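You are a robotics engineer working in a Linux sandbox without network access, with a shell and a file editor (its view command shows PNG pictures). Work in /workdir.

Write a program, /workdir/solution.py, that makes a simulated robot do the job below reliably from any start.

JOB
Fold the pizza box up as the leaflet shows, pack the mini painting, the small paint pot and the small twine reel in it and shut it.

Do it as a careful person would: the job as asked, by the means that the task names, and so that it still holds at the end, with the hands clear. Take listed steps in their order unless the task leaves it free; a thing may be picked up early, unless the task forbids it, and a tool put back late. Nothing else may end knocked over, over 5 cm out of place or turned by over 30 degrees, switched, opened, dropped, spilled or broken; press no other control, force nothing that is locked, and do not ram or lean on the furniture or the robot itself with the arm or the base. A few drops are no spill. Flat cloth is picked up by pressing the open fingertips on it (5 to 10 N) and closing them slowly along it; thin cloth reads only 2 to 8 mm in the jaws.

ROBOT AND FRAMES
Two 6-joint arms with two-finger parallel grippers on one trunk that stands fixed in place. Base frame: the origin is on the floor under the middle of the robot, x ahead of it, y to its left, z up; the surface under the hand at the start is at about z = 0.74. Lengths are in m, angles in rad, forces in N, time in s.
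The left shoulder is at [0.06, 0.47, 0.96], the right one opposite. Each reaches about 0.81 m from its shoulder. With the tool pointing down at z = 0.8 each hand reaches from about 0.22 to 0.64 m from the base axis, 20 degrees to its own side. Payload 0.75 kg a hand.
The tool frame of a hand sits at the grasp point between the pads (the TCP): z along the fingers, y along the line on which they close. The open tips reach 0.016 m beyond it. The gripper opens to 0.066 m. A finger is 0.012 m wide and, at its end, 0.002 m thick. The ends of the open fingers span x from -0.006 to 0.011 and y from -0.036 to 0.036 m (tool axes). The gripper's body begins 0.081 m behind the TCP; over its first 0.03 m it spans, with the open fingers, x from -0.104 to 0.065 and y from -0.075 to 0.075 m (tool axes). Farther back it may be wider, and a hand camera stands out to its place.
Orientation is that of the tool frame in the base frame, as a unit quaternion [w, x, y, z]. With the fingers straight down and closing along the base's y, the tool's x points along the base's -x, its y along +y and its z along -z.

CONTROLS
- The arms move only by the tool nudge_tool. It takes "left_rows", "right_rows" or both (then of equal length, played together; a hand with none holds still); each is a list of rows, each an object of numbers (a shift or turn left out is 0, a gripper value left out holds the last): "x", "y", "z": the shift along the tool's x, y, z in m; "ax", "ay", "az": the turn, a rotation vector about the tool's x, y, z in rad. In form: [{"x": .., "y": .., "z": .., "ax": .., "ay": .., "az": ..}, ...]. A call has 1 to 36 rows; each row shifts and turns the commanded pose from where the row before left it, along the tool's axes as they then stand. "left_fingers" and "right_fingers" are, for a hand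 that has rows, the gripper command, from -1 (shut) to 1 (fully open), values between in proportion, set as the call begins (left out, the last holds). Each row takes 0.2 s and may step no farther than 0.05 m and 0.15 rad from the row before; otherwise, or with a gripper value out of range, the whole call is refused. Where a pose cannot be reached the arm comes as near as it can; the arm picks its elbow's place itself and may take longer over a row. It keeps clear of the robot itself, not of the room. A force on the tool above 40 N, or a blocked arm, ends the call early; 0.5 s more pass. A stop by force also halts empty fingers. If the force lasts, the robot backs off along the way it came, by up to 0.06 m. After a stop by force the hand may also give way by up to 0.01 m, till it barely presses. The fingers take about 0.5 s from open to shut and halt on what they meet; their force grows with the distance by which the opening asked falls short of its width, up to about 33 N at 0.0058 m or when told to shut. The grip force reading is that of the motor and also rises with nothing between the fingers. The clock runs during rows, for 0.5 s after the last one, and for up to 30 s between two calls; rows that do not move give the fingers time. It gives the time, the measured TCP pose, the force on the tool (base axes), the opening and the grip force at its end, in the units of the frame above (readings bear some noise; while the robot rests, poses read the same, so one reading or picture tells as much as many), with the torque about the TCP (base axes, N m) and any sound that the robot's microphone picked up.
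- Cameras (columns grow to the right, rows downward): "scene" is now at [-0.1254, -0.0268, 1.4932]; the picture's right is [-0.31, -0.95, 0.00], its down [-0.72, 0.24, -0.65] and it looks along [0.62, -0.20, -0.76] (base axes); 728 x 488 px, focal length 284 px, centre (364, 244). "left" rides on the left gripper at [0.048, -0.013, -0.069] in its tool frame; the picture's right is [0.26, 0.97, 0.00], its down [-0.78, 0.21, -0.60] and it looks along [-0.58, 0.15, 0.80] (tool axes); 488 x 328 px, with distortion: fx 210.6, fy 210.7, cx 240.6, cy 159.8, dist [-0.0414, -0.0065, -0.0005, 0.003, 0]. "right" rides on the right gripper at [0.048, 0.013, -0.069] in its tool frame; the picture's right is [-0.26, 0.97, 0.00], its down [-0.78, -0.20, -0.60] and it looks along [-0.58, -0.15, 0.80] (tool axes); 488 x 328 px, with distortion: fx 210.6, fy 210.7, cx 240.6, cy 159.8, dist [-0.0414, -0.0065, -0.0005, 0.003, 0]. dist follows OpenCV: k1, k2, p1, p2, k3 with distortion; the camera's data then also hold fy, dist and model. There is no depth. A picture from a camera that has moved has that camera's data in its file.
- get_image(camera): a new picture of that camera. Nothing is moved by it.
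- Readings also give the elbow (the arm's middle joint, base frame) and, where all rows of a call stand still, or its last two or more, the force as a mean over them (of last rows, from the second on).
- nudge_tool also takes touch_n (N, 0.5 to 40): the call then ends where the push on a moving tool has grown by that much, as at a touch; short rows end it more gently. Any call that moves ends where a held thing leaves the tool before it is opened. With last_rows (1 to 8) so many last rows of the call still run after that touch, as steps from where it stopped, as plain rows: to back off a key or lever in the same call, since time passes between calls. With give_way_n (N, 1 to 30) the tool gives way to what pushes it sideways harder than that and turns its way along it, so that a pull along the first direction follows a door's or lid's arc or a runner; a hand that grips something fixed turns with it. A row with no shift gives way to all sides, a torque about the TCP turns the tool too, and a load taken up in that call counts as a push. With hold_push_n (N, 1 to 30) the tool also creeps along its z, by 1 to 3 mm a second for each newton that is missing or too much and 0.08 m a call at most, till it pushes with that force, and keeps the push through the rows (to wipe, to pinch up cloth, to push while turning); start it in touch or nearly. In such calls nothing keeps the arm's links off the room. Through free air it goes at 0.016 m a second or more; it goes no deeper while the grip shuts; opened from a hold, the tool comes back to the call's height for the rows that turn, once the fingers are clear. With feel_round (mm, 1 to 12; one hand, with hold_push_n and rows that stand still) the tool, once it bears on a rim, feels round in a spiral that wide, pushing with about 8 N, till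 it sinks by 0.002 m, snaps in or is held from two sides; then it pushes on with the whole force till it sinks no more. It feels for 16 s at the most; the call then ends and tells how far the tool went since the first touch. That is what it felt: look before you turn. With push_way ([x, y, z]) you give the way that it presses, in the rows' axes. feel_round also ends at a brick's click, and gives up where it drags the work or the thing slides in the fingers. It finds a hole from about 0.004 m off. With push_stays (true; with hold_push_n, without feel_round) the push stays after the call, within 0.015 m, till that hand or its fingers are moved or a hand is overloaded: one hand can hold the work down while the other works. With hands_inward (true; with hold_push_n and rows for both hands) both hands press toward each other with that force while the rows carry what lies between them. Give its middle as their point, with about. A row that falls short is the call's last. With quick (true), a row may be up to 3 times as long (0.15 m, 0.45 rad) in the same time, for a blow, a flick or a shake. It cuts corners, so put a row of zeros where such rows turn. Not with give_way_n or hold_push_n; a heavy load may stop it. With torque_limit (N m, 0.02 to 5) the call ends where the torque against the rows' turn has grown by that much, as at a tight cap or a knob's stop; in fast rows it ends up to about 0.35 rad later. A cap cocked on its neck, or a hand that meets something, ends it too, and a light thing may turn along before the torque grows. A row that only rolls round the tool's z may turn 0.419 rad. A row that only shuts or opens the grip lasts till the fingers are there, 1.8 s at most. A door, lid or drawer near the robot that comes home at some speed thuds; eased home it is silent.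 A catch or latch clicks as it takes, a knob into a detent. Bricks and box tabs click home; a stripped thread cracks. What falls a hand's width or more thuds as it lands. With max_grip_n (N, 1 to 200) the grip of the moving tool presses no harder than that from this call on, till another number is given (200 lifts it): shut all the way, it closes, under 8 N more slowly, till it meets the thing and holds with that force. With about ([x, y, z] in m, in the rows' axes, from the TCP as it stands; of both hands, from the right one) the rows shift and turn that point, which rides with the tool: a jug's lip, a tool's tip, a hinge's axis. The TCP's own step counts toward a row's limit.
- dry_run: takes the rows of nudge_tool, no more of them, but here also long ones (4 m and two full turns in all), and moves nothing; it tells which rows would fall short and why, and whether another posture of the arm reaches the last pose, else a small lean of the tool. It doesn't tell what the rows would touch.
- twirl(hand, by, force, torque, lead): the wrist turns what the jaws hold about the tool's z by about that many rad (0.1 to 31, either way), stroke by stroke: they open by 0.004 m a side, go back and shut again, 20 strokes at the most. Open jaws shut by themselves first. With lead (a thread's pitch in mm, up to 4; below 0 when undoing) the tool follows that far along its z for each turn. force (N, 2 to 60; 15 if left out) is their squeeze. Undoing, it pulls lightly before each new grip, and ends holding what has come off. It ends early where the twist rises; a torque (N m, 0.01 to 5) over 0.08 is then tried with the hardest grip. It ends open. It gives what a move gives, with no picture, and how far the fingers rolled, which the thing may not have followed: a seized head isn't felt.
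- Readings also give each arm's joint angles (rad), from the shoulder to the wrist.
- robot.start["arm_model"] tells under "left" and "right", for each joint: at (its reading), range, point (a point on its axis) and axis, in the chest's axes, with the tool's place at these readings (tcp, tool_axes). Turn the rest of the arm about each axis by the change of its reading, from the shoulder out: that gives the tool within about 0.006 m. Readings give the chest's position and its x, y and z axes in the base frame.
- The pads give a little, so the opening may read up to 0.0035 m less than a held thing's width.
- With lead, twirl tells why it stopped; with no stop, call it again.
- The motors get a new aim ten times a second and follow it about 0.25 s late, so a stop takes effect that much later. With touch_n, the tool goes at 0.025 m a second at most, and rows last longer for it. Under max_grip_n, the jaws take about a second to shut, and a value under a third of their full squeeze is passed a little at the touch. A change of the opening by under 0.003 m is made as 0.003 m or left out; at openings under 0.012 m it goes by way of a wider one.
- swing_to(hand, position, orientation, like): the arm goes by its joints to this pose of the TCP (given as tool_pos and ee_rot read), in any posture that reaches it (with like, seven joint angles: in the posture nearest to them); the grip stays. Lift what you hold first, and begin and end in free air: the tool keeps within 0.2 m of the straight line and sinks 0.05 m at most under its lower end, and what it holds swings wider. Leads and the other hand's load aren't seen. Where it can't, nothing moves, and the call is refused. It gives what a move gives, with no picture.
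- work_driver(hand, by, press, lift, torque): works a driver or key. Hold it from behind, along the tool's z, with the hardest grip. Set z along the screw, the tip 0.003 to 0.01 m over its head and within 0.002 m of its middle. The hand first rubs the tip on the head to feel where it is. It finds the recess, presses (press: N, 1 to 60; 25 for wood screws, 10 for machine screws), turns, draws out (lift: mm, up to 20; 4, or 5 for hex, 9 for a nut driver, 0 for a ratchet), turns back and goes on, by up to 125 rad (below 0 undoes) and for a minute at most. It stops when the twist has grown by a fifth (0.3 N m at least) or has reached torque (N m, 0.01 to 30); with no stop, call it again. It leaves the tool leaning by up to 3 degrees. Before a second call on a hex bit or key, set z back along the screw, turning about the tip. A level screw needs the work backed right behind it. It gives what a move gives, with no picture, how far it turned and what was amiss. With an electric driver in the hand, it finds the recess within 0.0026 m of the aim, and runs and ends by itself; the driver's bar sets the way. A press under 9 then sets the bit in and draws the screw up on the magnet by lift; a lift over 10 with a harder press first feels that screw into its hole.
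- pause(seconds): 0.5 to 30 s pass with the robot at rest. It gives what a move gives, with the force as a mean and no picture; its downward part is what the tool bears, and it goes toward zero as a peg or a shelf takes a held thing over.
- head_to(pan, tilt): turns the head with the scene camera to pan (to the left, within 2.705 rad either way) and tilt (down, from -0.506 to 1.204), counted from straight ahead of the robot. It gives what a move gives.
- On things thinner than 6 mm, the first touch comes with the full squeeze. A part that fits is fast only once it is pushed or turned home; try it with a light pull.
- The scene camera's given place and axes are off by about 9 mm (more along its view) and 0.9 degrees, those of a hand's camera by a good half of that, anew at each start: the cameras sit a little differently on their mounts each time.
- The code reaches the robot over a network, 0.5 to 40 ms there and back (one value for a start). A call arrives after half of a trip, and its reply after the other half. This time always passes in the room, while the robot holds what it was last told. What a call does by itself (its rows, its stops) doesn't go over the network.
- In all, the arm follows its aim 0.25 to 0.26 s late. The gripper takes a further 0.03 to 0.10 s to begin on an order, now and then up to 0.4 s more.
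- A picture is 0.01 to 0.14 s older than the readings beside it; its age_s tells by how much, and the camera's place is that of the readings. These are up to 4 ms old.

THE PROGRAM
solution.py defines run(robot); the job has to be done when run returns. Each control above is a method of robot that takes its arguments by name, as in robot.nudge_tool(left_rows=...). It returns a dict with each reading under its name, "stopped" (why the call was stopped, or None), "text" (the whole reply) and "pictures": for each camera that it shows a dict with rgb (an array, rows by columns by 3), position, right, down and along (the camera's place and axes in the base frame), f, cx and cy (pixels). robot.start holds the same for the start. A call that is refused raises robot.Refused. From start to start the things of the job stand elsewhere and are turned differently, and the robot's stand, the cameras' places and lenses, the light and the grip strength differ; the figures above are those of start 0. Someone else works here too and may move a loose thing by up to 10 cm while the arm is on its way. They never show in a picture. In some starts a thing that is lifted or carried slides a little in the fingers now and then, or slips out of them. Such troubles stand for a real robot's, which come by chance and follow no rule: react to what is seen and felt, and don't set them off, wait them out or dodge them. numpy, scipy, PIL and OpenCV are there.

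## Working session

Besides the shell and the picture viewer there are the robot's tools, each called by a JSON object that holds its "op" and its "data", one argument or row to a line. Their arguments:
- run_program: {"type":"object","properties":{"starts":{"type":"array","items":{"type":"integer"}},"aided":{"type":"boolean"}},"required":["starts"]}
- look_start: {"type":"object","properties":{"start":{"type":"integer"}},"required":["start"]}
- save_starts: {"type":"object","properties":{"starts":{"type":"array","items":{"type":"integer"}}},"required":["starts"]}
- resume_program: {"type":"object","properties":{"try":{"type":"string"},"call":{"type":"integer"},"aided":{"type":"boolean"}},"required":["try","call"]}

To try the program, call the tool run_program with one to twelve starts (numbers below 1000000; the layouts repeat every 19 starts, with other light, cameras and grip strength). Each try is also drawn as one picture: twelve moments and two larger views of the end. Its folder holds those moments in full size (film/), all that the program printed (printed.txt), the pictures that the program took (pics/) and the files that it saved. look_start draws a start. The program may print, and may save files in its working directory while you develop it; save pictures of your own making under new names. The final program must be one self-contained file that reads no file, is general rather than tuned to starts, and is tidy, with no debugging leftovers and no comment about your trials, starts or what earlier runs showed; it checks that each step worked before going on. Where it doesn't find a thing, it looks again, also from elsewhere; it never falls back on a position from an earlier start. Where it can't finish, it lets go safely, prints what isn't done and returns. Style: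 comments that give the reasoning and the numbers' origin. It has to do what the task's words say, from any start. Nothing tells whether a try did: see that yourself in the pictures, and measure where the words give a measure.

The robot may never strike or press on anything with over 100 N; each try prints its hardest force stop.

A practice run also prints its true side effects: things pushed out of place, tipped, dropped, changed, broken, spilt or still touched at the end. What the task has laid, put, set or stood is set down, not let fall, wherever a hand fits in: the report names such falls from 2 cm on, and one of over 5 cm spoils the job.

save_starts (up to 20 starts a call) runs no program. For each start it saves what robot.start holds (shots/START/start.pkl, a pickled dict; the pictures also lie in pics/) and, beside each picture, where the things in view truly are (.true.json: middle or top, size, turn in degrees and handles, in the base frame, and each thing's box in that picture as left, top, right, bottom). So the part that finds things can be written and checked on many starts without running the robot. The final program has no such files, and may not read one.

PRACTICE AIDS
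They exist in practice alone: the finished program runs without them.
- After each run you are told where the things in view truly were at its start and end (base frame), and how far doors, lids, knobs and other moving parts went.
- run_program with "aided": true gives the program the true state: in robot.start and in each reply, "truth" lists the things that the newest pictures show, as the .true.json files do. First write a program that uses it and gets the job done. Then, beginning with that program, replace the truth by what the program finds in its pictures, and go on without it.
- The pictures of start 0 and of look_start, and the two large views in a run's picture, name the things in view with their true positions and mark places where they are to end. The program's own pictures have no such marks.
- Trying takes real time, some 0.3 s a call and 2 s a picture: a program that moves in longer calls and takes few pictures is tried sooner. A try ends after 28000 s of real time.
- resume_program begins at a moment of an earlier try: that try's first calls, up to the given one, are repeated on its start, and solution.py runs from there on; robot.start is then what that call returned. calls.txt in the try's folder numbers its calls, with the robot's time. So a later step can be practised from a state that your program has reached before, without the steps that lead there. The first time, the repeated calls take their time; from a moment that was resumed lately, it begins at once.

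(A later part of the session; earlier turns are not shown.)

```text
truly, at the end (base frame, m): pizza box middle [0.346, -0.131, 0.741], turned 168.0 degrees; mini painting middle [0.308, -0.158, 0.751], turned 166.0 degrees; pizza box inside top [0.346, -0.132, 0.743], turned 168.0 degrees; small paint pot middle [0.376, -0.162, 0.753], turned 27.0 degrees; small twine reel middle [0.364, -0.089, 0.753], turned 12.0 degrees; yellow t-shirt middle [0.515, 0.455, 0.762], its own corners (two of the hem, then the upper outer ends) [[0.566, 0.478, 0.743], [0.511, 0.449, 0.742], [0.483, 0.517, 0.741], [0.559, 0.34, 0.741]], the middle of its top edge [0.47, 0.42, 0.742], 22% lying open; pizza box back wall middle [0.326, -0.226, 0.766], turned to 87.5 degrees (shut 90.0, open 0.0); pizza box left back ear middle [0.39, -0.235, 0.766], turned to 89.7 degrees (shut 90.0, open 0.0); pizza box right back ear middle [0.263, -0.208, 0.766], turned to 89.5 degrees (shut 90.0, open 0.0); kit tray middle [0.44, 0.198, 0.745], turned 99.0 degrees
truly, parts that move: pizza box right side turns from 90 (shut) to 0 (open) degrees: 0 at the start, 0 to 144.8 on the way, 89.6 at the end; pizza box front wall turns from 90 (shut) to 0 (open) degrees: -0 at the start, -0.1 to 91.3 on the way, 89.5 at the end; pizza box right front ear turns from 90 (shut) to 0 (open) degrees: -0 at the start, -23 to 166.8 on the way, 89.6 at the end; pizza box wall top turns from 90 (shut) to 0 (open) degrees: -0 at the start, -0.2 to 97.4 on the way, 81.6 at the end; pizza box inner wall turns from 90 (shut) to 0 (open) degrees: 0 at the start, 0 to 108.3 on the way, 97.5 at the end; pizza box back wall turns from 90 (shut) to 0 (open) degrees: -0 at the start, -0.3 to 90.6 on the way, 87.5 at the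 end; pizza box right back ear turns from 90 (shut) to 0 (open) degrees: 0 at the start, -23 to 172 on the way, 89.5 at the end; pizza box left side turns from 90 (shut) to 0 (open) degrees: 0 at the start, 0 to 148 on the way, 89.6 at the end
Done after 90 s: finding the blank
Done after 194 s: the far side wall
Done after 358 s: the near side wall
Done after 418 s: the near back ear
Done after 452 s: the far back ear
Done after 513 s: the far front ear
Done after 573 s: the near front ear
Done after 601 s: the front wall
Done after 676 s: the inner wall
Done after 790 s: the far wing
Done after 905 s: the near wing
Done after 970 s: the flap
Done after 1061 s: the back wall
Done after 1181 s: the packing
Done after 1268 s: shutting the lid
The box is folded, packed and shut.

start 1155: the program ran to its end; ended at 1395 s after 979 calls; force stops 7, the hardest at 45 N; side effects: none; picture: runs/151_start1155/film.png
truly, at the start (base frame, m): pizza box middle [0.299, -0.081, 0.741], turned -169.0 degrees; mini painting middle [0.3, 0.265, 0.752], turned 92.0 degrees; pizza box inside top [0.299, -0.083, 0.743], turned -169.0 degrees; small paint pot middle [0.39, 0.268, 0.754], turned 92.0 degrees; small twine reel middle [0.468, 0.27, 0.754], turned 92.0 degrees; kit tray middle [0.38, 0.267, 0.745], turned 92.0 degrees; yellow t-shirt middle [0.465, 0.505, 0.762], its own corners (two of the hem, then the upper outer ends) [[0.515, 0.529, 0.743], [0.461, 0.499, 0.742], [0.432, 0.567, 0.741], [0.509, 0.39, 0.741]], the middle of its top edge [0.419, 0.47, 0.742], 22% lying open; pizza box front wall middle [0.276, 0.037, 0.741], turned to -0.0 degrees (shut 90.0, open 0.0); pizza box right side middle [0.185, -0.103, 0.741], turned to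 0.0 degrees (shut 90.0, open 0.0); pizza box wall top middle [0.271, 0.064, 0.741], turned to -0.0 degrees (shut 90.0, open 0.0); pizza box left side middle [0.412, -0.059, 0.741], turned to 0.0 degrees (shut 90.0, open 0.0); pizza box inner wall middle [0.265, 0.091, 0.741], turned to 0.0 degrees (shut 90.0, open 0.0); pizza box back wall middle [0.321, -0.2, 0.741], turned to -0.0 degrees (shut 90.0, open 0.0); pizza box left front ear middle [0.389, 0.061, 0.741], turned to -0.0 degrees (shut 90.0, open 0.0); pizza box right back ear middle [0.208, -0.221, 0.741], turned to 0.0 degrees (shut 90.0, open 0.0); pizza box left back ear middle [0.435, -0.177, 0.741], turned to 0.0 degrees (shut 90.0, open 0.0)
truly, at the end (base frame, m): pizza box middle [0.33, -0.046, 0.741], turned 171.0 degrees; mini painting middle [0.296, -0.069, 0.751], turned 169.0 degrees; pizza box inside top [0.33, -0.047, 0.743], turned 171.0 degrees; small paint pot middle [0.363, -0.079, 0.753], turned 7.0 degrees; small twine reel middle [0.346, -0.004, 0.753], turned -22.0 degrees; yellow t-shirt middle [0.465, 0.505, 0.762], its own corners (two of the hem, then the upper outer ends) [[0.515, 0.529, 0.743], [0.461, 0.499, 0.742], [0.432, 0.567, 0.741], [0.509, 0.39, 0.741]], the middle of its top edge [0.419, 0.47, 0.742], 22% lying open; kit tray middle [0.38, 0.267, 0.745], turned 92.0 degrees
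truly, parts that move: pizza box front wall turns from 90 (shut) to 0 (open) degrees: -0 at the start, -0.8 to 91.2 on the way, 89.5 at the end; pizza box right side turns from 90 (shut) to 0 (open) degrees: 0 at the start, 0 to 144.9 on the way, 89.6 at the end; pizza box wall top turns from 90 (shut) to 0 (open) degrees: -0 at the start, -0.2 to 97.3 on the way, 82.2 at the end; pizza box left side turns from 90 (shut) to 0 (open) degrees: 0 at the start, 0 to 148.2 on the way, 89.6 at the end; pizza box inner wall turns from 90 (shut) to 0 (open) degrees: 0 at the start, 0 to 108.7 on the way, 96.9 at the end; pizza box back wall turns from 90 (shut) to 0 (open) degrees: -0 at the start, -0.5 to 90.6 on the way, 87.7 at the end; pizza box left front ear turns from 90 (shut) to 0 (open) degrees: -0 at the start, -27.3 to 166.2 on the way, 89.6 at the end; pizza box right back ear turns from 90 (shut) to 0 (open) degrees: 0 at the start, -24.5 to 172 on the way, 90 at the end
Done after 100 s: finding the blank
Done after 237 s: the far side wall
Done after 432 s: the near side wall
Done after 487 s: the near back ear
Done after 554 s: the far back ear
Done after 615 s: the far front ear
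Done after 673 s: the near front ear
Done after 721 s: the front wall
Done after 789 s: the inner wall
Done after 905 s: the far wing
Done after 1055 s: the near wing
Done after 1120 s: the flap
Done after 1212 s: the back wall
Done after 1331 s: the packing
Done after 1394 s: shutting the lid
The box is folded, packed and shut.

start 1157: the program ran to its end; ended at 1270 s after 860 calls; force stops 1, the hardest at 48 N; side effects: none; picture: runs/151_start1157/film.png
truly, at the start (base frame, m): pizza box middle [0.311, -0.056, 0.741], turned 167.0 degrees; mini painting middle [0.482, 0.257, 0.752], turned -97.0 degrees; pizza box inside top [0.311, -0.058, 0.743], turned 167.0 degrees; small paint pot middle [0.393, 0.267, 0.754], turned -97.0 degrees; small twine reel middle [0.315, 0.277, 0.754], turned -97.0 degrees; kit tray middle [0.403, 0.266, 0.745], turned -97.0 degrees; pizza box right side middle [0.198, -0.031, 0.741], turned to 0.0 degrees (shut 90.0, open 0.0); pizza box back wall middle [0.284, -0.174, 0.741], turned to -0.0 degrees (shut 90.0, open 0.0); pizza box inner wall middle [0.349, 0.115, 0.741], turned to 0.0 degrees (shut 90.0, open 0.0); pizza box front wall middle [0.338, 0.062, 0.741], turned to -0.0 degrees (shut 90.0, open 0.0); pizza box right back ear middle [0.172, -0.148, 0.741], turned to 0.0 degrees (shut 90.0, open 0.0); pizza box left side middle [0.424, -0.082, 0.741], turned to 0.0 degrees (shut 90.0, open 0.0); pizza box right front ear middle [0.225, 0.089, 0.741], turned to -0.0 degrees (shut 90.0, open 0.0); pizza box wall top middle [0.344, 0.088, 0.741], turned to -0.0 degrees (shut 90.0, open 0.0); pizza box left back ear middle [0.397, -0.199, 0.741], turned to 0.0 degrees (shut 90.0, open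 0.0); pizza box left front ear middle [0.451, 0.038, 0.741], turned to -0.0 degrees (shut 90.0, open 0.0)
truly, at the end (base frame, m): pizza box middle [0.333, -0.04, 0.741], turned 170.0 degrees; mini painting middle [0.295, -0.07, 0.751], turned 167.0 degrees; pizza box inside top [0.333, -0.041, 0.743], turned 170.0 degrees; small paint pot middle [0.365, -0.069, 0.753], turned 15.0 degrees; small twine reel middle [0.347, 0.006, 0.753], turned 13.0 degrees; yellow t-shirt middle [0.515, 0.505, 0.762], its own corners (two of the hem, then the upper outer ends) [[0.565, 0.529, 0.743], [0.511, 0.5, 0.742], [0.482, 0.567, 0.741], [0.559, 0.39, 0.741]], the middle of its top edge [0.469, 0.47, 0.742], 22% lying open; kit tray middle [0.403, 0.266, 0.745], turned -97.0 degrees
truly, parts that move: pizza box right side turns from 90 (shut) to 0 (open) degrees: 0 at the start, 0 to 146.9 on the way, 89.6 at the end; pizza box back wall turns from 90 (shut) to 0 (open) degrees: -0 at the start, -0.3 to 90.6 on the way, 88.2 at the end; pizza box inner wall turns from 90 (shut) to 0 (open) degrees: 0 at the start, 0 to 110.5 on the way, 99.3 at the end; pizza box front wall turns from 90 (shut) to 0 (open) degrees: -0 at the start, -0.1 to 91 on the way, 89.5 at the end; pizza box right back ear turns from 90 (shut) to 0 (open) degrees: 0 at the start, -27.9 to 172 on the way, 90.5 at the end; pizza box left side turns from 90 (shut) to 0 (open) degrees: 0 at the start, 0 to 148.6 on the way, 89.6 at the end; pizza box right front ear turns from 90 (shut) to 0 (open) degrees: -0 at the start, -27.9 to 167.5 on the way, 89.6 at the end; pizza box wall top turns from 90 (shut) to 0 (open) degrees: -0 at the start, -0.2 to 97.3 on the way, 79.7 at the end
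Done after 97 s: finding the blank
Done after 218 s: the far side wall
Done after 370 s: the near side wall
Done after 431 s: the near back ear
Done after 467 s: the far back ear
Done after 529 s: the far front ear
Done after 598 s: the near front ear
Done after 627 s: the front wall
Done after 690 s: the inner wall
Done after 806 s: the far wing
Done after 924 s: the near wing
Done after 997 s: the flap
Done after 1097 s: the back wall
Done after 1206 s: the packing
Done after 1270 s: shutting the lid
The box is folded, packed and shut.

start 1158: the program ran to its end; ended at 156 s after 93 calls; force stops 0; side effects: none; picture: runs/151_start1158/film.png
truly, at the start (base frame, m): pizza box middle [0.5, -0.242, 0.741], turned 178.0 degrees; mini painting middle [0.53, 0.095, 0.752], turned -110.0 degrees; pizza box inside top [0.5, -0.244, 0.743], turned 178.0 degrees; small paint pot middle [0.445, 0.125, 0.754], turned -110.0 degrees; small twine reel middle [0.372, 0.152, 0.754], turned -110.0 degrees; pizza box right side middle [0.384, -0.237, 0.741], turned to 0.0 degrees (shut 90.0, open 0.0); kit tray middle [0.454, 0.122, 0.745], turned -110.0 degrees; pizza box right back ear middle [0.38, -0.357, 0.741], turned to 0.0 degrees (shut 90.0, open 0.0); pizza box right front ear middle [0.39, -0.115, 0.741], turned to -0.0 degrees (shut 90.0, open 0.0); pizza box back wall middle [0.495, -0.363, 0.741], turned to -0.0 degrees (shut 90.0, open 0.0); pizza box inner wall middle [0.507, -0.067, 0.741], turned to 0.0 degrees (shut 90.0, open 0.0); pizza box wall top middle [0.506, -0.094, 0.741], turned to -0.0 degrees (shut 90.0, open 0.0); pizza box front wall middle [0.505, -0.121, 0.741], turned to -0.0 degrees (shut 90.0, open 0.0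); pizza box right lid wing middle [0.384, -0.477, 0.741], turned to 0.0 degrees (shut 90.0, open 0.0); pizza box left side middle [0.615, -0.247, 0.741], turned to 0.0 degrees (shut 90.0, open 0.0); pizza box lid middle [0.49, -0.478, 0.741], turned to 0.0 degrees (shut 90.0, open 0.0)
truly, at the end (base frame, m): pizza box middle [0.344, -0.164, 0.741], turned -175.0 degrees; mini painting middle [0.53, 0.095, 0.752], turned -110.0 degrees; pizza box inside top [0.344, -0.166, 0.743], turned -175.0 degrees; small paint pot middle [0.445, 0.125, 0.754], turned -110.0 degrees; small twine reel middle [0.372, 0.152, 0.754], turned -110.0 degrees; pizza box lid flap middle [0.372, -0.51, 0.742], turned to 0.0 degrees (shut 90.0, open 0.0); pizza box right lid wing middle [0.258, -0.412, 0.742], turned to 0.1 degrees (shut 90.0, open 0.0); pizza box lid middle [0.363, -0.4, 0.742], turned to -0.0 degrees (shut 90.0, open 0.0); pizza box left lid wing middle [0.469, -0.395, 0.742], turned to 0.1 degrees (shut 90.0, open 0.0); pizza box right back ear middle [0.238, -0.294, 0.742], turned to 0.4 degrees (shut 90.0, open 0.0); pizza box back wall middle [0.354, -0.285, 0.742], turned to 0.0 degrees (shut 90.0, open 0.0); pizza box left back ear middle [0.465, -0.275, 0.754], turned to 0.2 degrees (shut 90.0, open 0.0)
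truly, parts that move: pizza box right side turns from 90 (shut) to 0 (open) degrees: 0 at the start, 0 to 0.3 on the way, 0.3 at the end; pizza box right back ear turns from 90 (shut) to 0 (open) degrees: 0 at the start, 0 to 0.5 on the way, 0.4 at the end; pizza box right front ear turns from 90 (shut) to 0 (open) degrees: -0 at the start, -0 to -0 on the way, -0 at the end; pizza box back wall turns from 90 (shut) to 0 (open) degrees: -0 at the start, -0 to 0.1 on the way, 0 at the end; pizza box inner wall turns from 90 (shut) to 0 (open) degrees: 0 at the start, 0 to 0 on the way, -0 at the end; pizza box wall top turns from 90 (shut) to 0 (open) degrees: -0 at the start, -0 to -0 on the way, -0 at the end; pizza box front wall turns from 90 (shut) to 0 (open) degrees: -0 at the start, -0 to 0.3 on the way, 0.3 at the end; pizza box right lid wing turns from 90 (shut) to 0 (open) degrees: 0 at the start, 0 to 0.1 on the way, 0.1 at the end
Done after 75 s: finding the blank
Trouble with the far side wall: the box is not as it should look
Trouble with the far side wall: the box is not as it should look
Trouble with the far side wall: the box is not as it should look
Not done: the far side wall, the near side wall, the near back ear, the far back ear, the far front ear, the near front ear, the front wall, the inner wall, the far wing, the near wing, the flap, the back wall, the packing, shutting the lid
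```

```bash
cd /workdir && ls runs/151_start1158 runs/151_start1158/pics runs/151_start1158/film && cat runs/151_start1158/printed.txt && cat runs/151_start1158/calls.txt | cut -c1-220
```

```text
runs/151_start1158:
calls.txt
film
film.png
pics
printed.txt
solution.py

runs/151_start1158/film:
00_0s.png
01_21s.png
02_53s.png
03_70s.png
04_83s.png
05_93s.png
06_104s.png
07_125s.png
08_139s.png
09_148s.png
10_154s.png
11_156s.png

runs/151_start1158/pics:
000_left.json
000_left.png
000_right.json
000_right.png
000_scene.json
000_scene.png
003_scene.json
003_scene.png
007_right.json
007_right.png
010_right.json
010_right.png
012_right.json
012_right.png
015_right.json
015_right.png
017_right.json
017_right.png
020_right.json
020_right.png
022_right.json
022_right.png
027_left.json
027_left.png
029_left.json
029_left.png
032_left.json
032_left.png
034_left.json
034_left.png
037_left.json
037_left.png
039_left.json
039_left.png
042_left.json
042_left.png
044_scene.json
044_scene.png
045_scene.json
045_scene.png
048_scene.json
048_scene.png
049_right.json
049_right.png
058_scene.json
058_scene.png
062_scene.json
062_scene.png
063_right.json
063_right.png
082_scene.json
082_scene.png
083_right.json
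083_right.png
101_scene.json
101_scene.png
102_right.json
102_right.png
106_scene.json
106_scene.png
107_scene.json
107_scene.png
108_scene.json
108_scene.png
109_scene.json
109_scene.png
110_scene.json
110_scene.png
111_scene.json
111_scene.png
112_scene.json
112_scene.png
113_scene.json
113_scene.png
Done after 75 s: finding the blank
Trouble with the far side wall: the box is not as it should look
Trouble with the far side wall: the box is not as it should look
Trouble with the far side wall: the box is not as it should look
Not done: the far side wall, the near side wall, the near back ear, the far back ear, the far front ear, the near front ear, the front wall, the inner wall, the far wing, the near wing, the flap, the back wall, the packing, shutting the lid
1 2.0 s swing_to
2 3.7 s swing_to
3 3.8 s get_image
4 13.4 s nudge_tool
5 15.8 s nudge_tool
6 15.8 s get_image
7 21.3 s nudge_tool
8 21.3 s get_image
9 24.5 s nudge_tool
10 24.5 s get_image
11 27.8 s nudge_tool
12 27.8 s get_image
13 32.6 s nudge_tool
14 32.6 s get_image
15 35.9 s nudge_tool
16 35.9 s get_image
17 40.1 s nudge_tool
18 40.1 s get_image
19 45.9 s nudge_tool
20 53.0 s nudge_tool
21 53.0 s get_image
22 55.9 s nudge_tool
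23 56.0 s get_image
24 58.9 s nudge_tool
25 58.9 s get_image
26 61.0 s nudge_tool
27 61.0 s get_image
28 64.2 s nudge_tool
29 64.2 s get_image
30 67.3 s nudge_tool
31 67.3 s get_image
32 70.5 s nudge_tool
33 70.5 s get_image
34 75.2 s nudge_tool
35 77.2 s get_image
36 78.1 s get_image
37 83.1 s nudge_tool
38 83.1 s get_image
39 83.2 s get_image
40 84.5 s nudge_tool
41 86.2 s nudge_tool
42 87.3 s nudge_tool
43 88.2 s nudge_tool
44 91.2 s nudge_tool
45 93.3 s nudge_tool
46 93.3 s get_image
47 94.3 s swing_to
48 98.5 s nudge_tool
49 98.5 s get_image
50 98.5 s get_image
51 99.7 s nudge_tool
52 101.9 s nudge_tool
53 103.0 s nudge_tool
54 103.9 s nudge_tool
55 105.0 s nudge_tool
56 105.9 s nudge_tool
57 106.9 s nudge_tool
58 108.2 s nudge_tool
59 109.5 s nudge_tool
60 111.3 s nudge_tool
61 112.7 s nudge_tool
62 113.4 s nudge_tool
63 114.5 s nudge_tool
64 115.8 s nudge_tool
65 117.9 s nudge_tool
66 118.0 s get_image
67 118.0 s get_image
68 119.8 s swing_to
69 120.8 s nudge_tool
70 122.7 s nudge_tool
71 124.0 s nudge_tool
72 125.1 s nudge_tool
73 127.0 s nudge_tool
74 129.1 s nudge_tool
75 131.0 s nudge_tool
76 132.3 s nudge_tool
77 133.1 s nudge_tool
78 134.5 s nudge_tool
79 135.8 s nudge_tool
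80 137.2 s nudge_tool
81 139.3 s nudge_tool
82 139.3 s get_image
83 139.4 s get_image
84 142.2 s swing_to
85 146.7 s nudge_tool
86 146.7 s get_image
87 148.2 s get_image
88 149.6 s get_image
89 151.0 s get_image
90 152.4 s get_image
91 153.6 s get_image
92 154.8 s get_image
93 156.1 s get_image
```

```bash
cd /workdir && wc -l src/*.py && cat src/e_job.py
```

```text
   245 src/a_base.py
   267 src/b_arm.py
   400 src/c_box.py
    90 src/d_room.py
   404 src/e_job.py
   497 src/f_fold.py
   365 src/g_pack.py
  2268 total


# ---------------------------------------------------------------- working on the box

PARK = {"left": np.array([0.28, 0.50, 1.03]), "right": np.array([0.28, -0.55, 1.03])}  # out of the scene's view
HOVER = 80              # mm from the table to the fingertips, between two moves; the walls are 51 high
EASE_AS_LENGTH = 0.06   # m of room that count as much as 1 rad of a joint's ease
ROOMY, AMPLE = 0.008, 0.022     # room with which the box is left where it is, and beyond which more is no gain
U, V = np.eye(3)[:2]


class Pose:
    """A hand's pose in the box's frame: the tool's `point` lies `at` (mm) and pushes with `force` (N)."""

    def __init__(self, at, R, point=TIP, force=(0, 0, 0), width=OPEN):
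        self.at, self.R, self.point = np.array(at, float), R, point
        self.force, self.width = np.array(force, float), width

    def but(self, at=None, force=(0, 0, 0)):
        return Pose(self.at if at is None else at, self.R, self.point, force, self.width)

    def at_height(self, z):
        return self.but(np.r_[self.at[:2], z])

    def hover(self):
        return self.at_height(max(self.at[2], HOVER))

    def tool(self, place):
        """The tool's (p, R) with the box at a place, or at each of many."""
        turn = rot_z(place[..., 2])
        origin = np.stack([place[..., 0], place[..., 1], np.full(place.shape[:-1], TABLE)], -1)
        return origin + turn @ (self.at * MM - self.R @ self.point), turn @ self.R


def blended(poses, step):
    """The Poses after the first, with more of them in between, so that they lie `step` m apart at most."""
    path = []
    for a, b in zip(poses, poses[1:]):
        steps = between((a.at * MM, a.R), (b.at * MM, b.R), step)
        for k, (_, R) in enumerate(steps, 1):
            at, point, force = (x + (y - x) * k / len(steps)
                                for x, y in ((a.at, b.at), (a.point, b.point), (a.force, b.force)))
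            path.append(Pose(at, R, point, force, b.width))
    return path


def leaning(toward_u, toward_v, closing):
    """A tool that points down while its body leans by so many degrees toward u and v."""
    return tool_axes(-np.r_[np.tan(np.radians([toward_u, toward_v])), 1], np.array(closing, float))


class Bench(Hands):
    """Knows where the box is, moves it where there is room, and brings the hands to it."""

    def __init__(self, robot):
        super().__init__(robot)
        self.left, self.right = self.arms["left"], self.arms["right"]
        self.box = self.room = self.scene_error = None
        self.looked = None      # the arm that looked last, and its posture then
        self.pinned = None      # the arm that holds the box down, and the posture in which it does
        self.doubts = []        # the states that the creases worked on may be in, till they have been seen
        self.carrying = False

    # ---- finding out

    def from_above(self):
        shot = self.shot("scene")
        return shot, shot.given.moved(self.scene_error)

    def find_things(self):
        """Finds the flat blank and what stands round it; turns the head until all of it is seen."""
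        for aside in (None, 0.0, -0.35, 0.35):
            if aside is not None:
                self.note(self.robot.head_to(pan=aside, tilt=0.9))
            above = self.shot("scene")
            self.box, fit = find_box(above, above.given, [Box([0.4, -0.1, 0])], np.arange(-60, 61, 2), 0.35)
            self.room = Room(above, above.given, self.box)
            if fit > 0.45 and self.room.tray is not None and self.room.leaflet is not None:
                return above
        raise Stuck("the blank, the tray and the leaflet were not all found")

    def survey_postures(self, arm, count):
        """Postures, as unlike as can be, from which the arm's camera sees much of the blank."""
        outline = self.box.points(EDGES[0][::4], EDGES[2][::4])
        found = []
        for turn, lean, way, x, y, z in itertools.product(
                np.radians(range(-120, 121, 60)), (0.15, 0.55), np.radians(range(0, 360, 60)),
                (0.31, 0.38), self.box.place[1] + np.array([-0.12, 0.04, 0.2]), (0.84, 0.9)):
            p = np.array([x, y, z])
            R = rot(lean * np.array([np.cos(way), np.sin(way), 0])) @ rot_z(turn) @ DOWN
            q = arm.inverse(p, R)
            # As long as the arm's errors are unknown, it needs 4 cm of room.
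            if arm.ease(q) < 0.1 or abs(q[3]) > 1.0 or self.room.room_at(arm.hull(q, OPEN)).min() < 0.04:
                continue
            camera = arm.given_camera.carried(p, R)
            at = camera.project(outline)
            lowest = np.where(np.abs(at[:, 0] - 240) < 80, 310, 130)    # the fingers fill the lower corners
            seen = (at > 10).all(1) & (at[:, 0] < 478) & (at[:, 1] < lowest)
            found.append((np.sum(seen / np.linalg.norm(outline - camera.t, axis=1)), q))
        found.sort(key=lambda entry: -entry[0])
        good = [q for _, q in found[:max(count * 4, len(found) // 4)]]
        chosen = good[:1]
        while len(chosen) < min(count, len(good)):
            chosen.append(max(good, key=lambda q: min(np.linalg.norm((q - c) * [2, 1, 1, 2, 2, 0.5])
                                                      for c in chosen)))
        return sorted(chosen, key=lambda q: q[5])

    def survey(self):
        """Finds the blank, and measures on it the errors of the cameras and of the joint readings."""
        for arm in self.arms.values():
            self.swing(arm, PARK[arm.name], DOWN)
        for _ in range(3):
            above = self.find_things()
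            camera, _ = fit_camera_to_box(above, above.given, self.box, (6, 3, 2))
            views = self.views_of_blank(self.right) + self.views_of_blank(self.left)
            again = self.shot("scene")
            good, bad = Matches(again, camera, self.box, 2).tally(camera, self.box)
            if bad > 0.5 * good:
                continue        # someone has moved the blank meanwhile
            if min(sum(shot.name == name for shot, _ in views) for name in HANDS) < 3:
                continue
            self.scene_error, self.box, misfit = calibrate(self.arms, above, camera, self.box, views)
            room = Room(*self.from_above(), self.box)
            if misfit < 0.6 and room.tray is not None and room.leaflet is not None:
                self.room = room
                for arm in self.arms.values():
                    arm.correct(arm.usual_offsets)
                return
        raise Stuck("the cameras could not be measured on the blank")

    def views_of_blank(self, arm):
        shots, views = [], []
        for q in self.survey_postures(arm, 7):
            self.travel(arm, q, OPEN)
            shots.append(self.shot(arm.name))
        self.park(arm)
        arm.mount = fit_mount(arm, shots)
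        for shot in shots:
            fits = [fit_camera_to_box(shot, arm.camera(shot.joints).moved(np.r_[0, 0, 0, 0, 0, turn]), self.box,
                                      (30, 16, 8, 4, 2)) for turn in (0, -0.07, 0.07)]
            camera, agreeing = max(fits, key=lambda fit: fit[1])
            if agreeing > 60:
                views.append((shot, camera))
        return views

    def look(self, arm=None, guesses=()):
        """Measures the box anew, and with an arm's camera that arm's errors in its present posture."""
        self.doubts = list(guesses) or self.doubts
        for _ in range(3):
            above, camera = self.from_above()
            box, play, share = track(self.box, above, camera, self.doubts, arm, arm and self.shot(arm.name))
            if share > 0.6:
                self.box, self.doubts = box, []
                if arm:
                    arm.correct(arm.usual_offsets + play)
                self.looked = (arm, arm.goal) if arm else None
                return
            for each in self.arms.values():     # look again with nothing in the way
                self.park(each)
            arm = None
        raise Stuck("the box is not as it should look")

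    # ---- moving the hands

    def play(self, arm, postures, width=None, **options):
        """Card that springs out of the jaws ends a call, and the other hand's push: both are taken up again."""
        self.looked = None
        for _ in range(4):
            try:
                return super().play(arm, postures, width, **options)
            except Slipped as slip:
                if self.carrying:
                    raise
                postures = slip.args[0]
                if self.pinned and self.pinned[0] is not arm:
                    super().play(*self.pinned)
        raise Stopped("the card keeps springing out of the jaws")

    def other(self, arm):
        return self.left if arm is self.right else self.right

    def clearance(self, arm, postures):
        """The least room that the hand has in each of the postures."""
        hull = arm.hull(np.array(postures), OPEN)
        room = np.minimum(self.room.room_at(hull), hull[..., 2] - TABLE)
        other, card = self.other(arm), self.box.cloud()
        for points, radius, below in ((other.hull(other.goal, OPEN), 0.035, False),
                                      (card[card[:, 2] > TABLE + 0.01], 0.02, True)):
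            apart = hull[:, :, None] - points
            if below:       # the hand is not to pass under any card either
                gap = np.maximum(np.linalg.norm(apart[..., :2], axis=-1) - radius, apart[..., 2])
            else:
                gap = np.linalg.norm(apart, axis=-1) - radius
            room = np.minimum(room, gap.min(-1, initial=1.0))
        return room.min(-1)

    def travel(self, arm, q, width=None):
        """By the joints to a posture in free air, on a way lifted as far as is needed."""
        if arm.lost:
            with contextlib.suppress(self.robot.Refused):       # close to something: then at the next stop
                self.swing(arm, *arm.forward(arm.joints + arm.lag(arm.joints, 0)))
        needed = min(0.015, *self.clearance(arm, [arm.goal, q])) - 0.002
        ways = []
        for lift in (0.0, 0.03, 0.06, 0.1, 0.15):
            stops = [arm.goal, q]
            for end in stops[:2] if lift else ():
                p, R = arm.forward(end)
                raised = arm.inverse(p + lift * (UP + 0.3 * unit(PARK[arm.name] - p)), R)
                stops.insert(-1, raised if arm.ease(raised) > -0.1 and abs(raised - end).max() < 1.5 else end)
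            path = []
            for a, b in zip(stops, stops[1:]):
                n = int(max(1, np.ceil(np.abs((b - a) / [1, 1, 1, 1.6, 1.6, 2]).max() / 0.06)))
                path += [a + (b - a) * i / n for i in range(1, n + 1)]
            ways.append((self.clearance(arm, path).min(), path))
            if ways[-1][0] >= needed:
                break
        self.play(arm, max(ways, key=lambda way: way[0])[1] + [q], width)

    def park(self, arm):
        q = arm.inverse(PARK[arm.name], DOWN)
        if np.abs(q - arm.goal).max() > 0.1:
            self.travel(arm, q)

    def follow(self, arm, poses, width=None, step=0.012, **options):
        """Straight moves through Poses."""
        self.move(arm, [pose.tool(self.box.place) for pose in poses], width, step, **options)

    def push(self, arm, poses, width=None, most=32, **options):
        """A row for each of the Poses, with its force. Returns the postures."""
        postures, q = [], arm.goal
        for pose in poses:
            p, R = pose.tool(self.box.place)
            postures.append(arm.pressing(p + R @ pose.point, R, pose.point, self.box.R @ pose.force, q, most))
            q = postures[-1][0]
        self.play(arm, postures, width, **options)
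        return postures

    def insist(self, arm, poses):
        """Pushes through the Poses, and leans on harder by what the soft joints then fall short of the last."""
        q, strain = self.push(arm, poses + poses[-1:])[-1]
        for _ in range(3):
            short = (poses[-1].at - self.where(arm, poses[-1].point)) @ unit(poses[-1].force)
            if short < 1.5 or arm.force > 27:
                break
            strain = strain + 0.8 * (q - arm.joints - arm.offsets)
            self.play(arm, [(q, strain)] * 2)
        return q, strain

    def where(self, arm, point=TIP):
        """Where a point of the tool truly is, in the box's frame (mm)."""
        p, R = arm.pose()
        return (p + R @ point - self.box.origin) @ self.box.R / MM

    def hold_down(self, arm, pose, force):
        """Pins the card to the table with the shut fingertips."""
        self.follow(arm, [pose.at_height(9)], 0.0, max_grip_n=200)
        self.push(arm, [pose.but(force=-UP * f) for f in (2, 5, 9)])
        pose = self.landed(arm, pose, pose.at[2] + 1.5)
        self.pinned = arm, self.push(arm, [pose.but(force=-UP * f) for f in (0.7 * force, force)], most=29)

    def clamp(self, arm, pose, force):
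        """Takes a side wall, which may lean outward, between the pads and stands it upright."""
        name = "far side" if pose.at[0] > 0 else "near side"
        astride = pose.but(pose.at + np.sign(pose.at[0]) * U * 35 * cosd(self.box[name]))
        self.follow(arm, [astride.hover(), astride], pose.width)
        self.follow(arm, [pose, pose], 0.0, max_grip_n=force)

    def landed(self, arm, pose, highest):
        """The pose moved to where its point has come down, which from now on counts as where it was sent.

        Against a fingertip that sticks the arm is stiff, some 8 N a mm: pushes have to start from there."""
        at = self.where(arm, pose.point)
        pose = pose.but(np.r_[at[:2], min(at[2], highest)])
        arm.goal = arm.reach(*pose.tool(self.box.place))
        return pose

    def withdraw(self, arm, width=None, height=HOVER + 15):
        """Lifts the hand out, whatever it may brush against."""
        if self.pinned and self.pinned[0] is arm:
            self.pinned = None
        arm.lost = True     # rows are relative, so their errors add up; a few mm would take most of a push away
        for _ in range(3):
            p, R = arm.forward(arm.goal)
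            rise = max(0.01, TABLE + height * MM - p[2])
            with contextlib.suppress(Stopped):
                return self.move(arm, [(p + UP * 0.003, R), (p + UP * rise, R)], width, max_grip_n=200)
            width = OPEN        # it may have caught hold of something

    # ---- placing the box

    def room_for(self, work, places):
        """The least room (m) that the work [(arm, Poses)] has with the box at each of the places."""
        least = np.full(len(places), 1.0)
        for arm, poses in work:
            q = None
            for pose in poses:
                before, q = q, arm.inverse(*pose.tool(places))
                if before is not None:      # the tool cannot roll through its stop
                    q[:, 5] = before[:, 5] + wrap(q[:, 5] - before[:, 5])
                hull, commanded = arm.hull(q, pose.width), arm.hull(q - arm.offsets, pose.width)
                room = np.minimum(self.room.room_at(hull), self.room.from_plate(commanded))
                room = np.where(hull[..., 2] < TABLE + 0.004, np.minimum(room, self.room.on_table(hull)), room)
                least = np.minimum(least, np.minimum(room.min(-1), arm.ease(q) * EASE_AS_LENGTH))
        return least

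    def room_for_box(self, places, drift=np.zeros(3)):
        points = (self.box.points(EDGES[0][::9], EDGES[2][::9]) - self.box.origin) @ self.box.R + drift
        origins = np.c_[places[:, :2], [TABLE] * len(places)]
        points = points @ np.swapaxes(rot_z(places[:, 2]), -1, -2) + origins[:, None]
        return np.minimum(self.room.room_at(points).min(-1), self.room.on_table(places) - 0.08)

    def handles(self):
        """An arm, and poses in which it can move the box: clamping a side wall, else pressing on the bottom."""
        # The right arm would have to reach over a lid that stands upright.
        arm, v = (self.left, 25) if self.box["back"] + self.box["lid"] > 70 else (self.right, 0)
        clamps = [Pose((s * 91.6, v, 28), leaning(0, -arm.sign * lean, closing), width=0.045)
                  for s, name in ((1, "far side"), (-1, "near side")) if self.box[name] > 65
                  for lean in (10, 25) for closing in (U, -U)]
        return arm, clamps or [Pose((u, 0, 3), leaning(0, lean, closing), force=-15 * UP, width=0.0)
                               for u in (-40, 0, 50) for lean in (0, -20) for closing in (V, U)]

    def better_place(self, works, drift, least):
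        """An arm, its handle and a place to bring the box to, where a work has more than `least` room."""
        here, (arm, handles) = self.box.place, self.handles()
        turns = here[2:] if handles[0].force.any() else np.radians(np.arange(-28, 29, 4))  # pressing only slides it
        places = np.array(list(itertools.product(np.arange(0.28, 0.53, 0.008), np.arange(-0.28, 0.03, 0.012), turns)))
        room = np.minimum(self.room_for_box(places, drift) + ROOMY, AMPLE)
        places, room = places[room > least], room[room > least]
        room = np.minimum(room, np.max([self.room_for(work, places) for work in works], axis=0))
        way = np.linalg.norm((places - here) * [1, 1, 0.2], axis=1)
        for k in np.argsort(0.04 * way - room)[:200]:
            path = np.linspace(here, places[k], 9)
            passing = self.room_for_box(path)
            if room[k] > least and passing.min() > min(passing[0], 0.003) - 0.002:
                grips = [self.room_for([(arm, [handle, handle.hover()])], path).min() for handle in handles]
                if max(grips) > 0:
                    return arm, handles[np.argmax(np.minimum(grips, 0.015))], places[k]
        return None

    def shift(self, arm, handle, place):
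        pressing = handle.force.any()
        self.park(self.other(arm))
        self.approach(arm, handle, handle.width)
        places = np.linspace(self.box.place, place, 12)[1:]
        try:
            if pressing:
                # The fingers grip the card better (0.55) than the card grips the table (0.35).
                self.hold_down(arm, handle, -handle.force[2])
                force = handle.force - 0.35 * handle.force[2] * unit(np.r_[place[:2] - self.box.place[:2], 0])
                postures = [arm.pressing(p + R @ TIP, R, TIP, force, arm.goal) for p, R in map(handle.tool, places)]
                self.play(arm, postures + postures[-1:])
            else:
                self.clamp(arm, handle, 20)
                self.move(arm, list(map(handle.tool, places)), step=0.02)
                self.grip(arm, 0.04, max_grip_n=200)
            self.box = Box(place, self.box.angles)
        except Stopped:
            self.box = Box((self.box.place + place) / 2, self.box.angles)
        self.withdraw(arm, None if pressing else 0.04)
        self.look()

    def approach(self, arm, pose, width):
        """Brings the hand over a pose and looks from there, unless it has just done that."""
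        q = arm.reach(*pose.hover().tool(self.box.place))
        if not (self.looked and self.looked[0] is arm and np.abs(q - self.looked[1]).max() < 0.2):
            self.travel(arm, q, width)
            self.look(arm)
        self.travel(arm, arm.reach(*pose.hover().tool(self.box.place)), width)

    def rooms(self, works, drift):
        here = self.box.place[None]
        return np.minimum([self.room_for(work, here)[0] for work in works], self.room_for_box(here, drift)[0] + ROOMY)

    def make_room(self, works, drift=np.zeros(3)):
        """Moves the box if none of the works [(arm, Poses)] has room enough. Tells whether it did.

        drift is how the work may push the box along."""
        room = self.rooms(works, drift).max()
        move = room < ROOMY and self.better_place(works, drift, room + 0.004)
        if not move or (np.abs(move[2] - self.box.place) < (0.007, 0.007, 0.04)).all():     # it is set down no better
            return False
        self.shift(*move)
        return True

    def prepare(self, works, drift=np.zeros(3)):
        """Makes room for one of the works and brings its hands over their first poses. Returns its number."""
        for attempt in range(7):
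            if attempt < 4 and self.make_room(works, drift):
                continue
            room = self.rooms(works, drift)
            if room.max() < -0.012:
                raise Stuck("there is no room to work in")
            chosen = int(np.argmax(np.minimum(room, AMPLE)))
            first = {}
            for arm, poses in works[chosen]:
                first.setdefault(arm, poses[0])
            for arm in self.arms.values():
                if arm not in first:
                    self.park(arm)
            for arm, pose in first.items():
                self.approach(arm, pose, pose.width)
            if self.rooms(works, drift)[chosen] > min(room[chosen], ROOMY) - 0.004:     # else it has been moved
                return chosen
        raise Stuck("the box does not stay where it is put")
```

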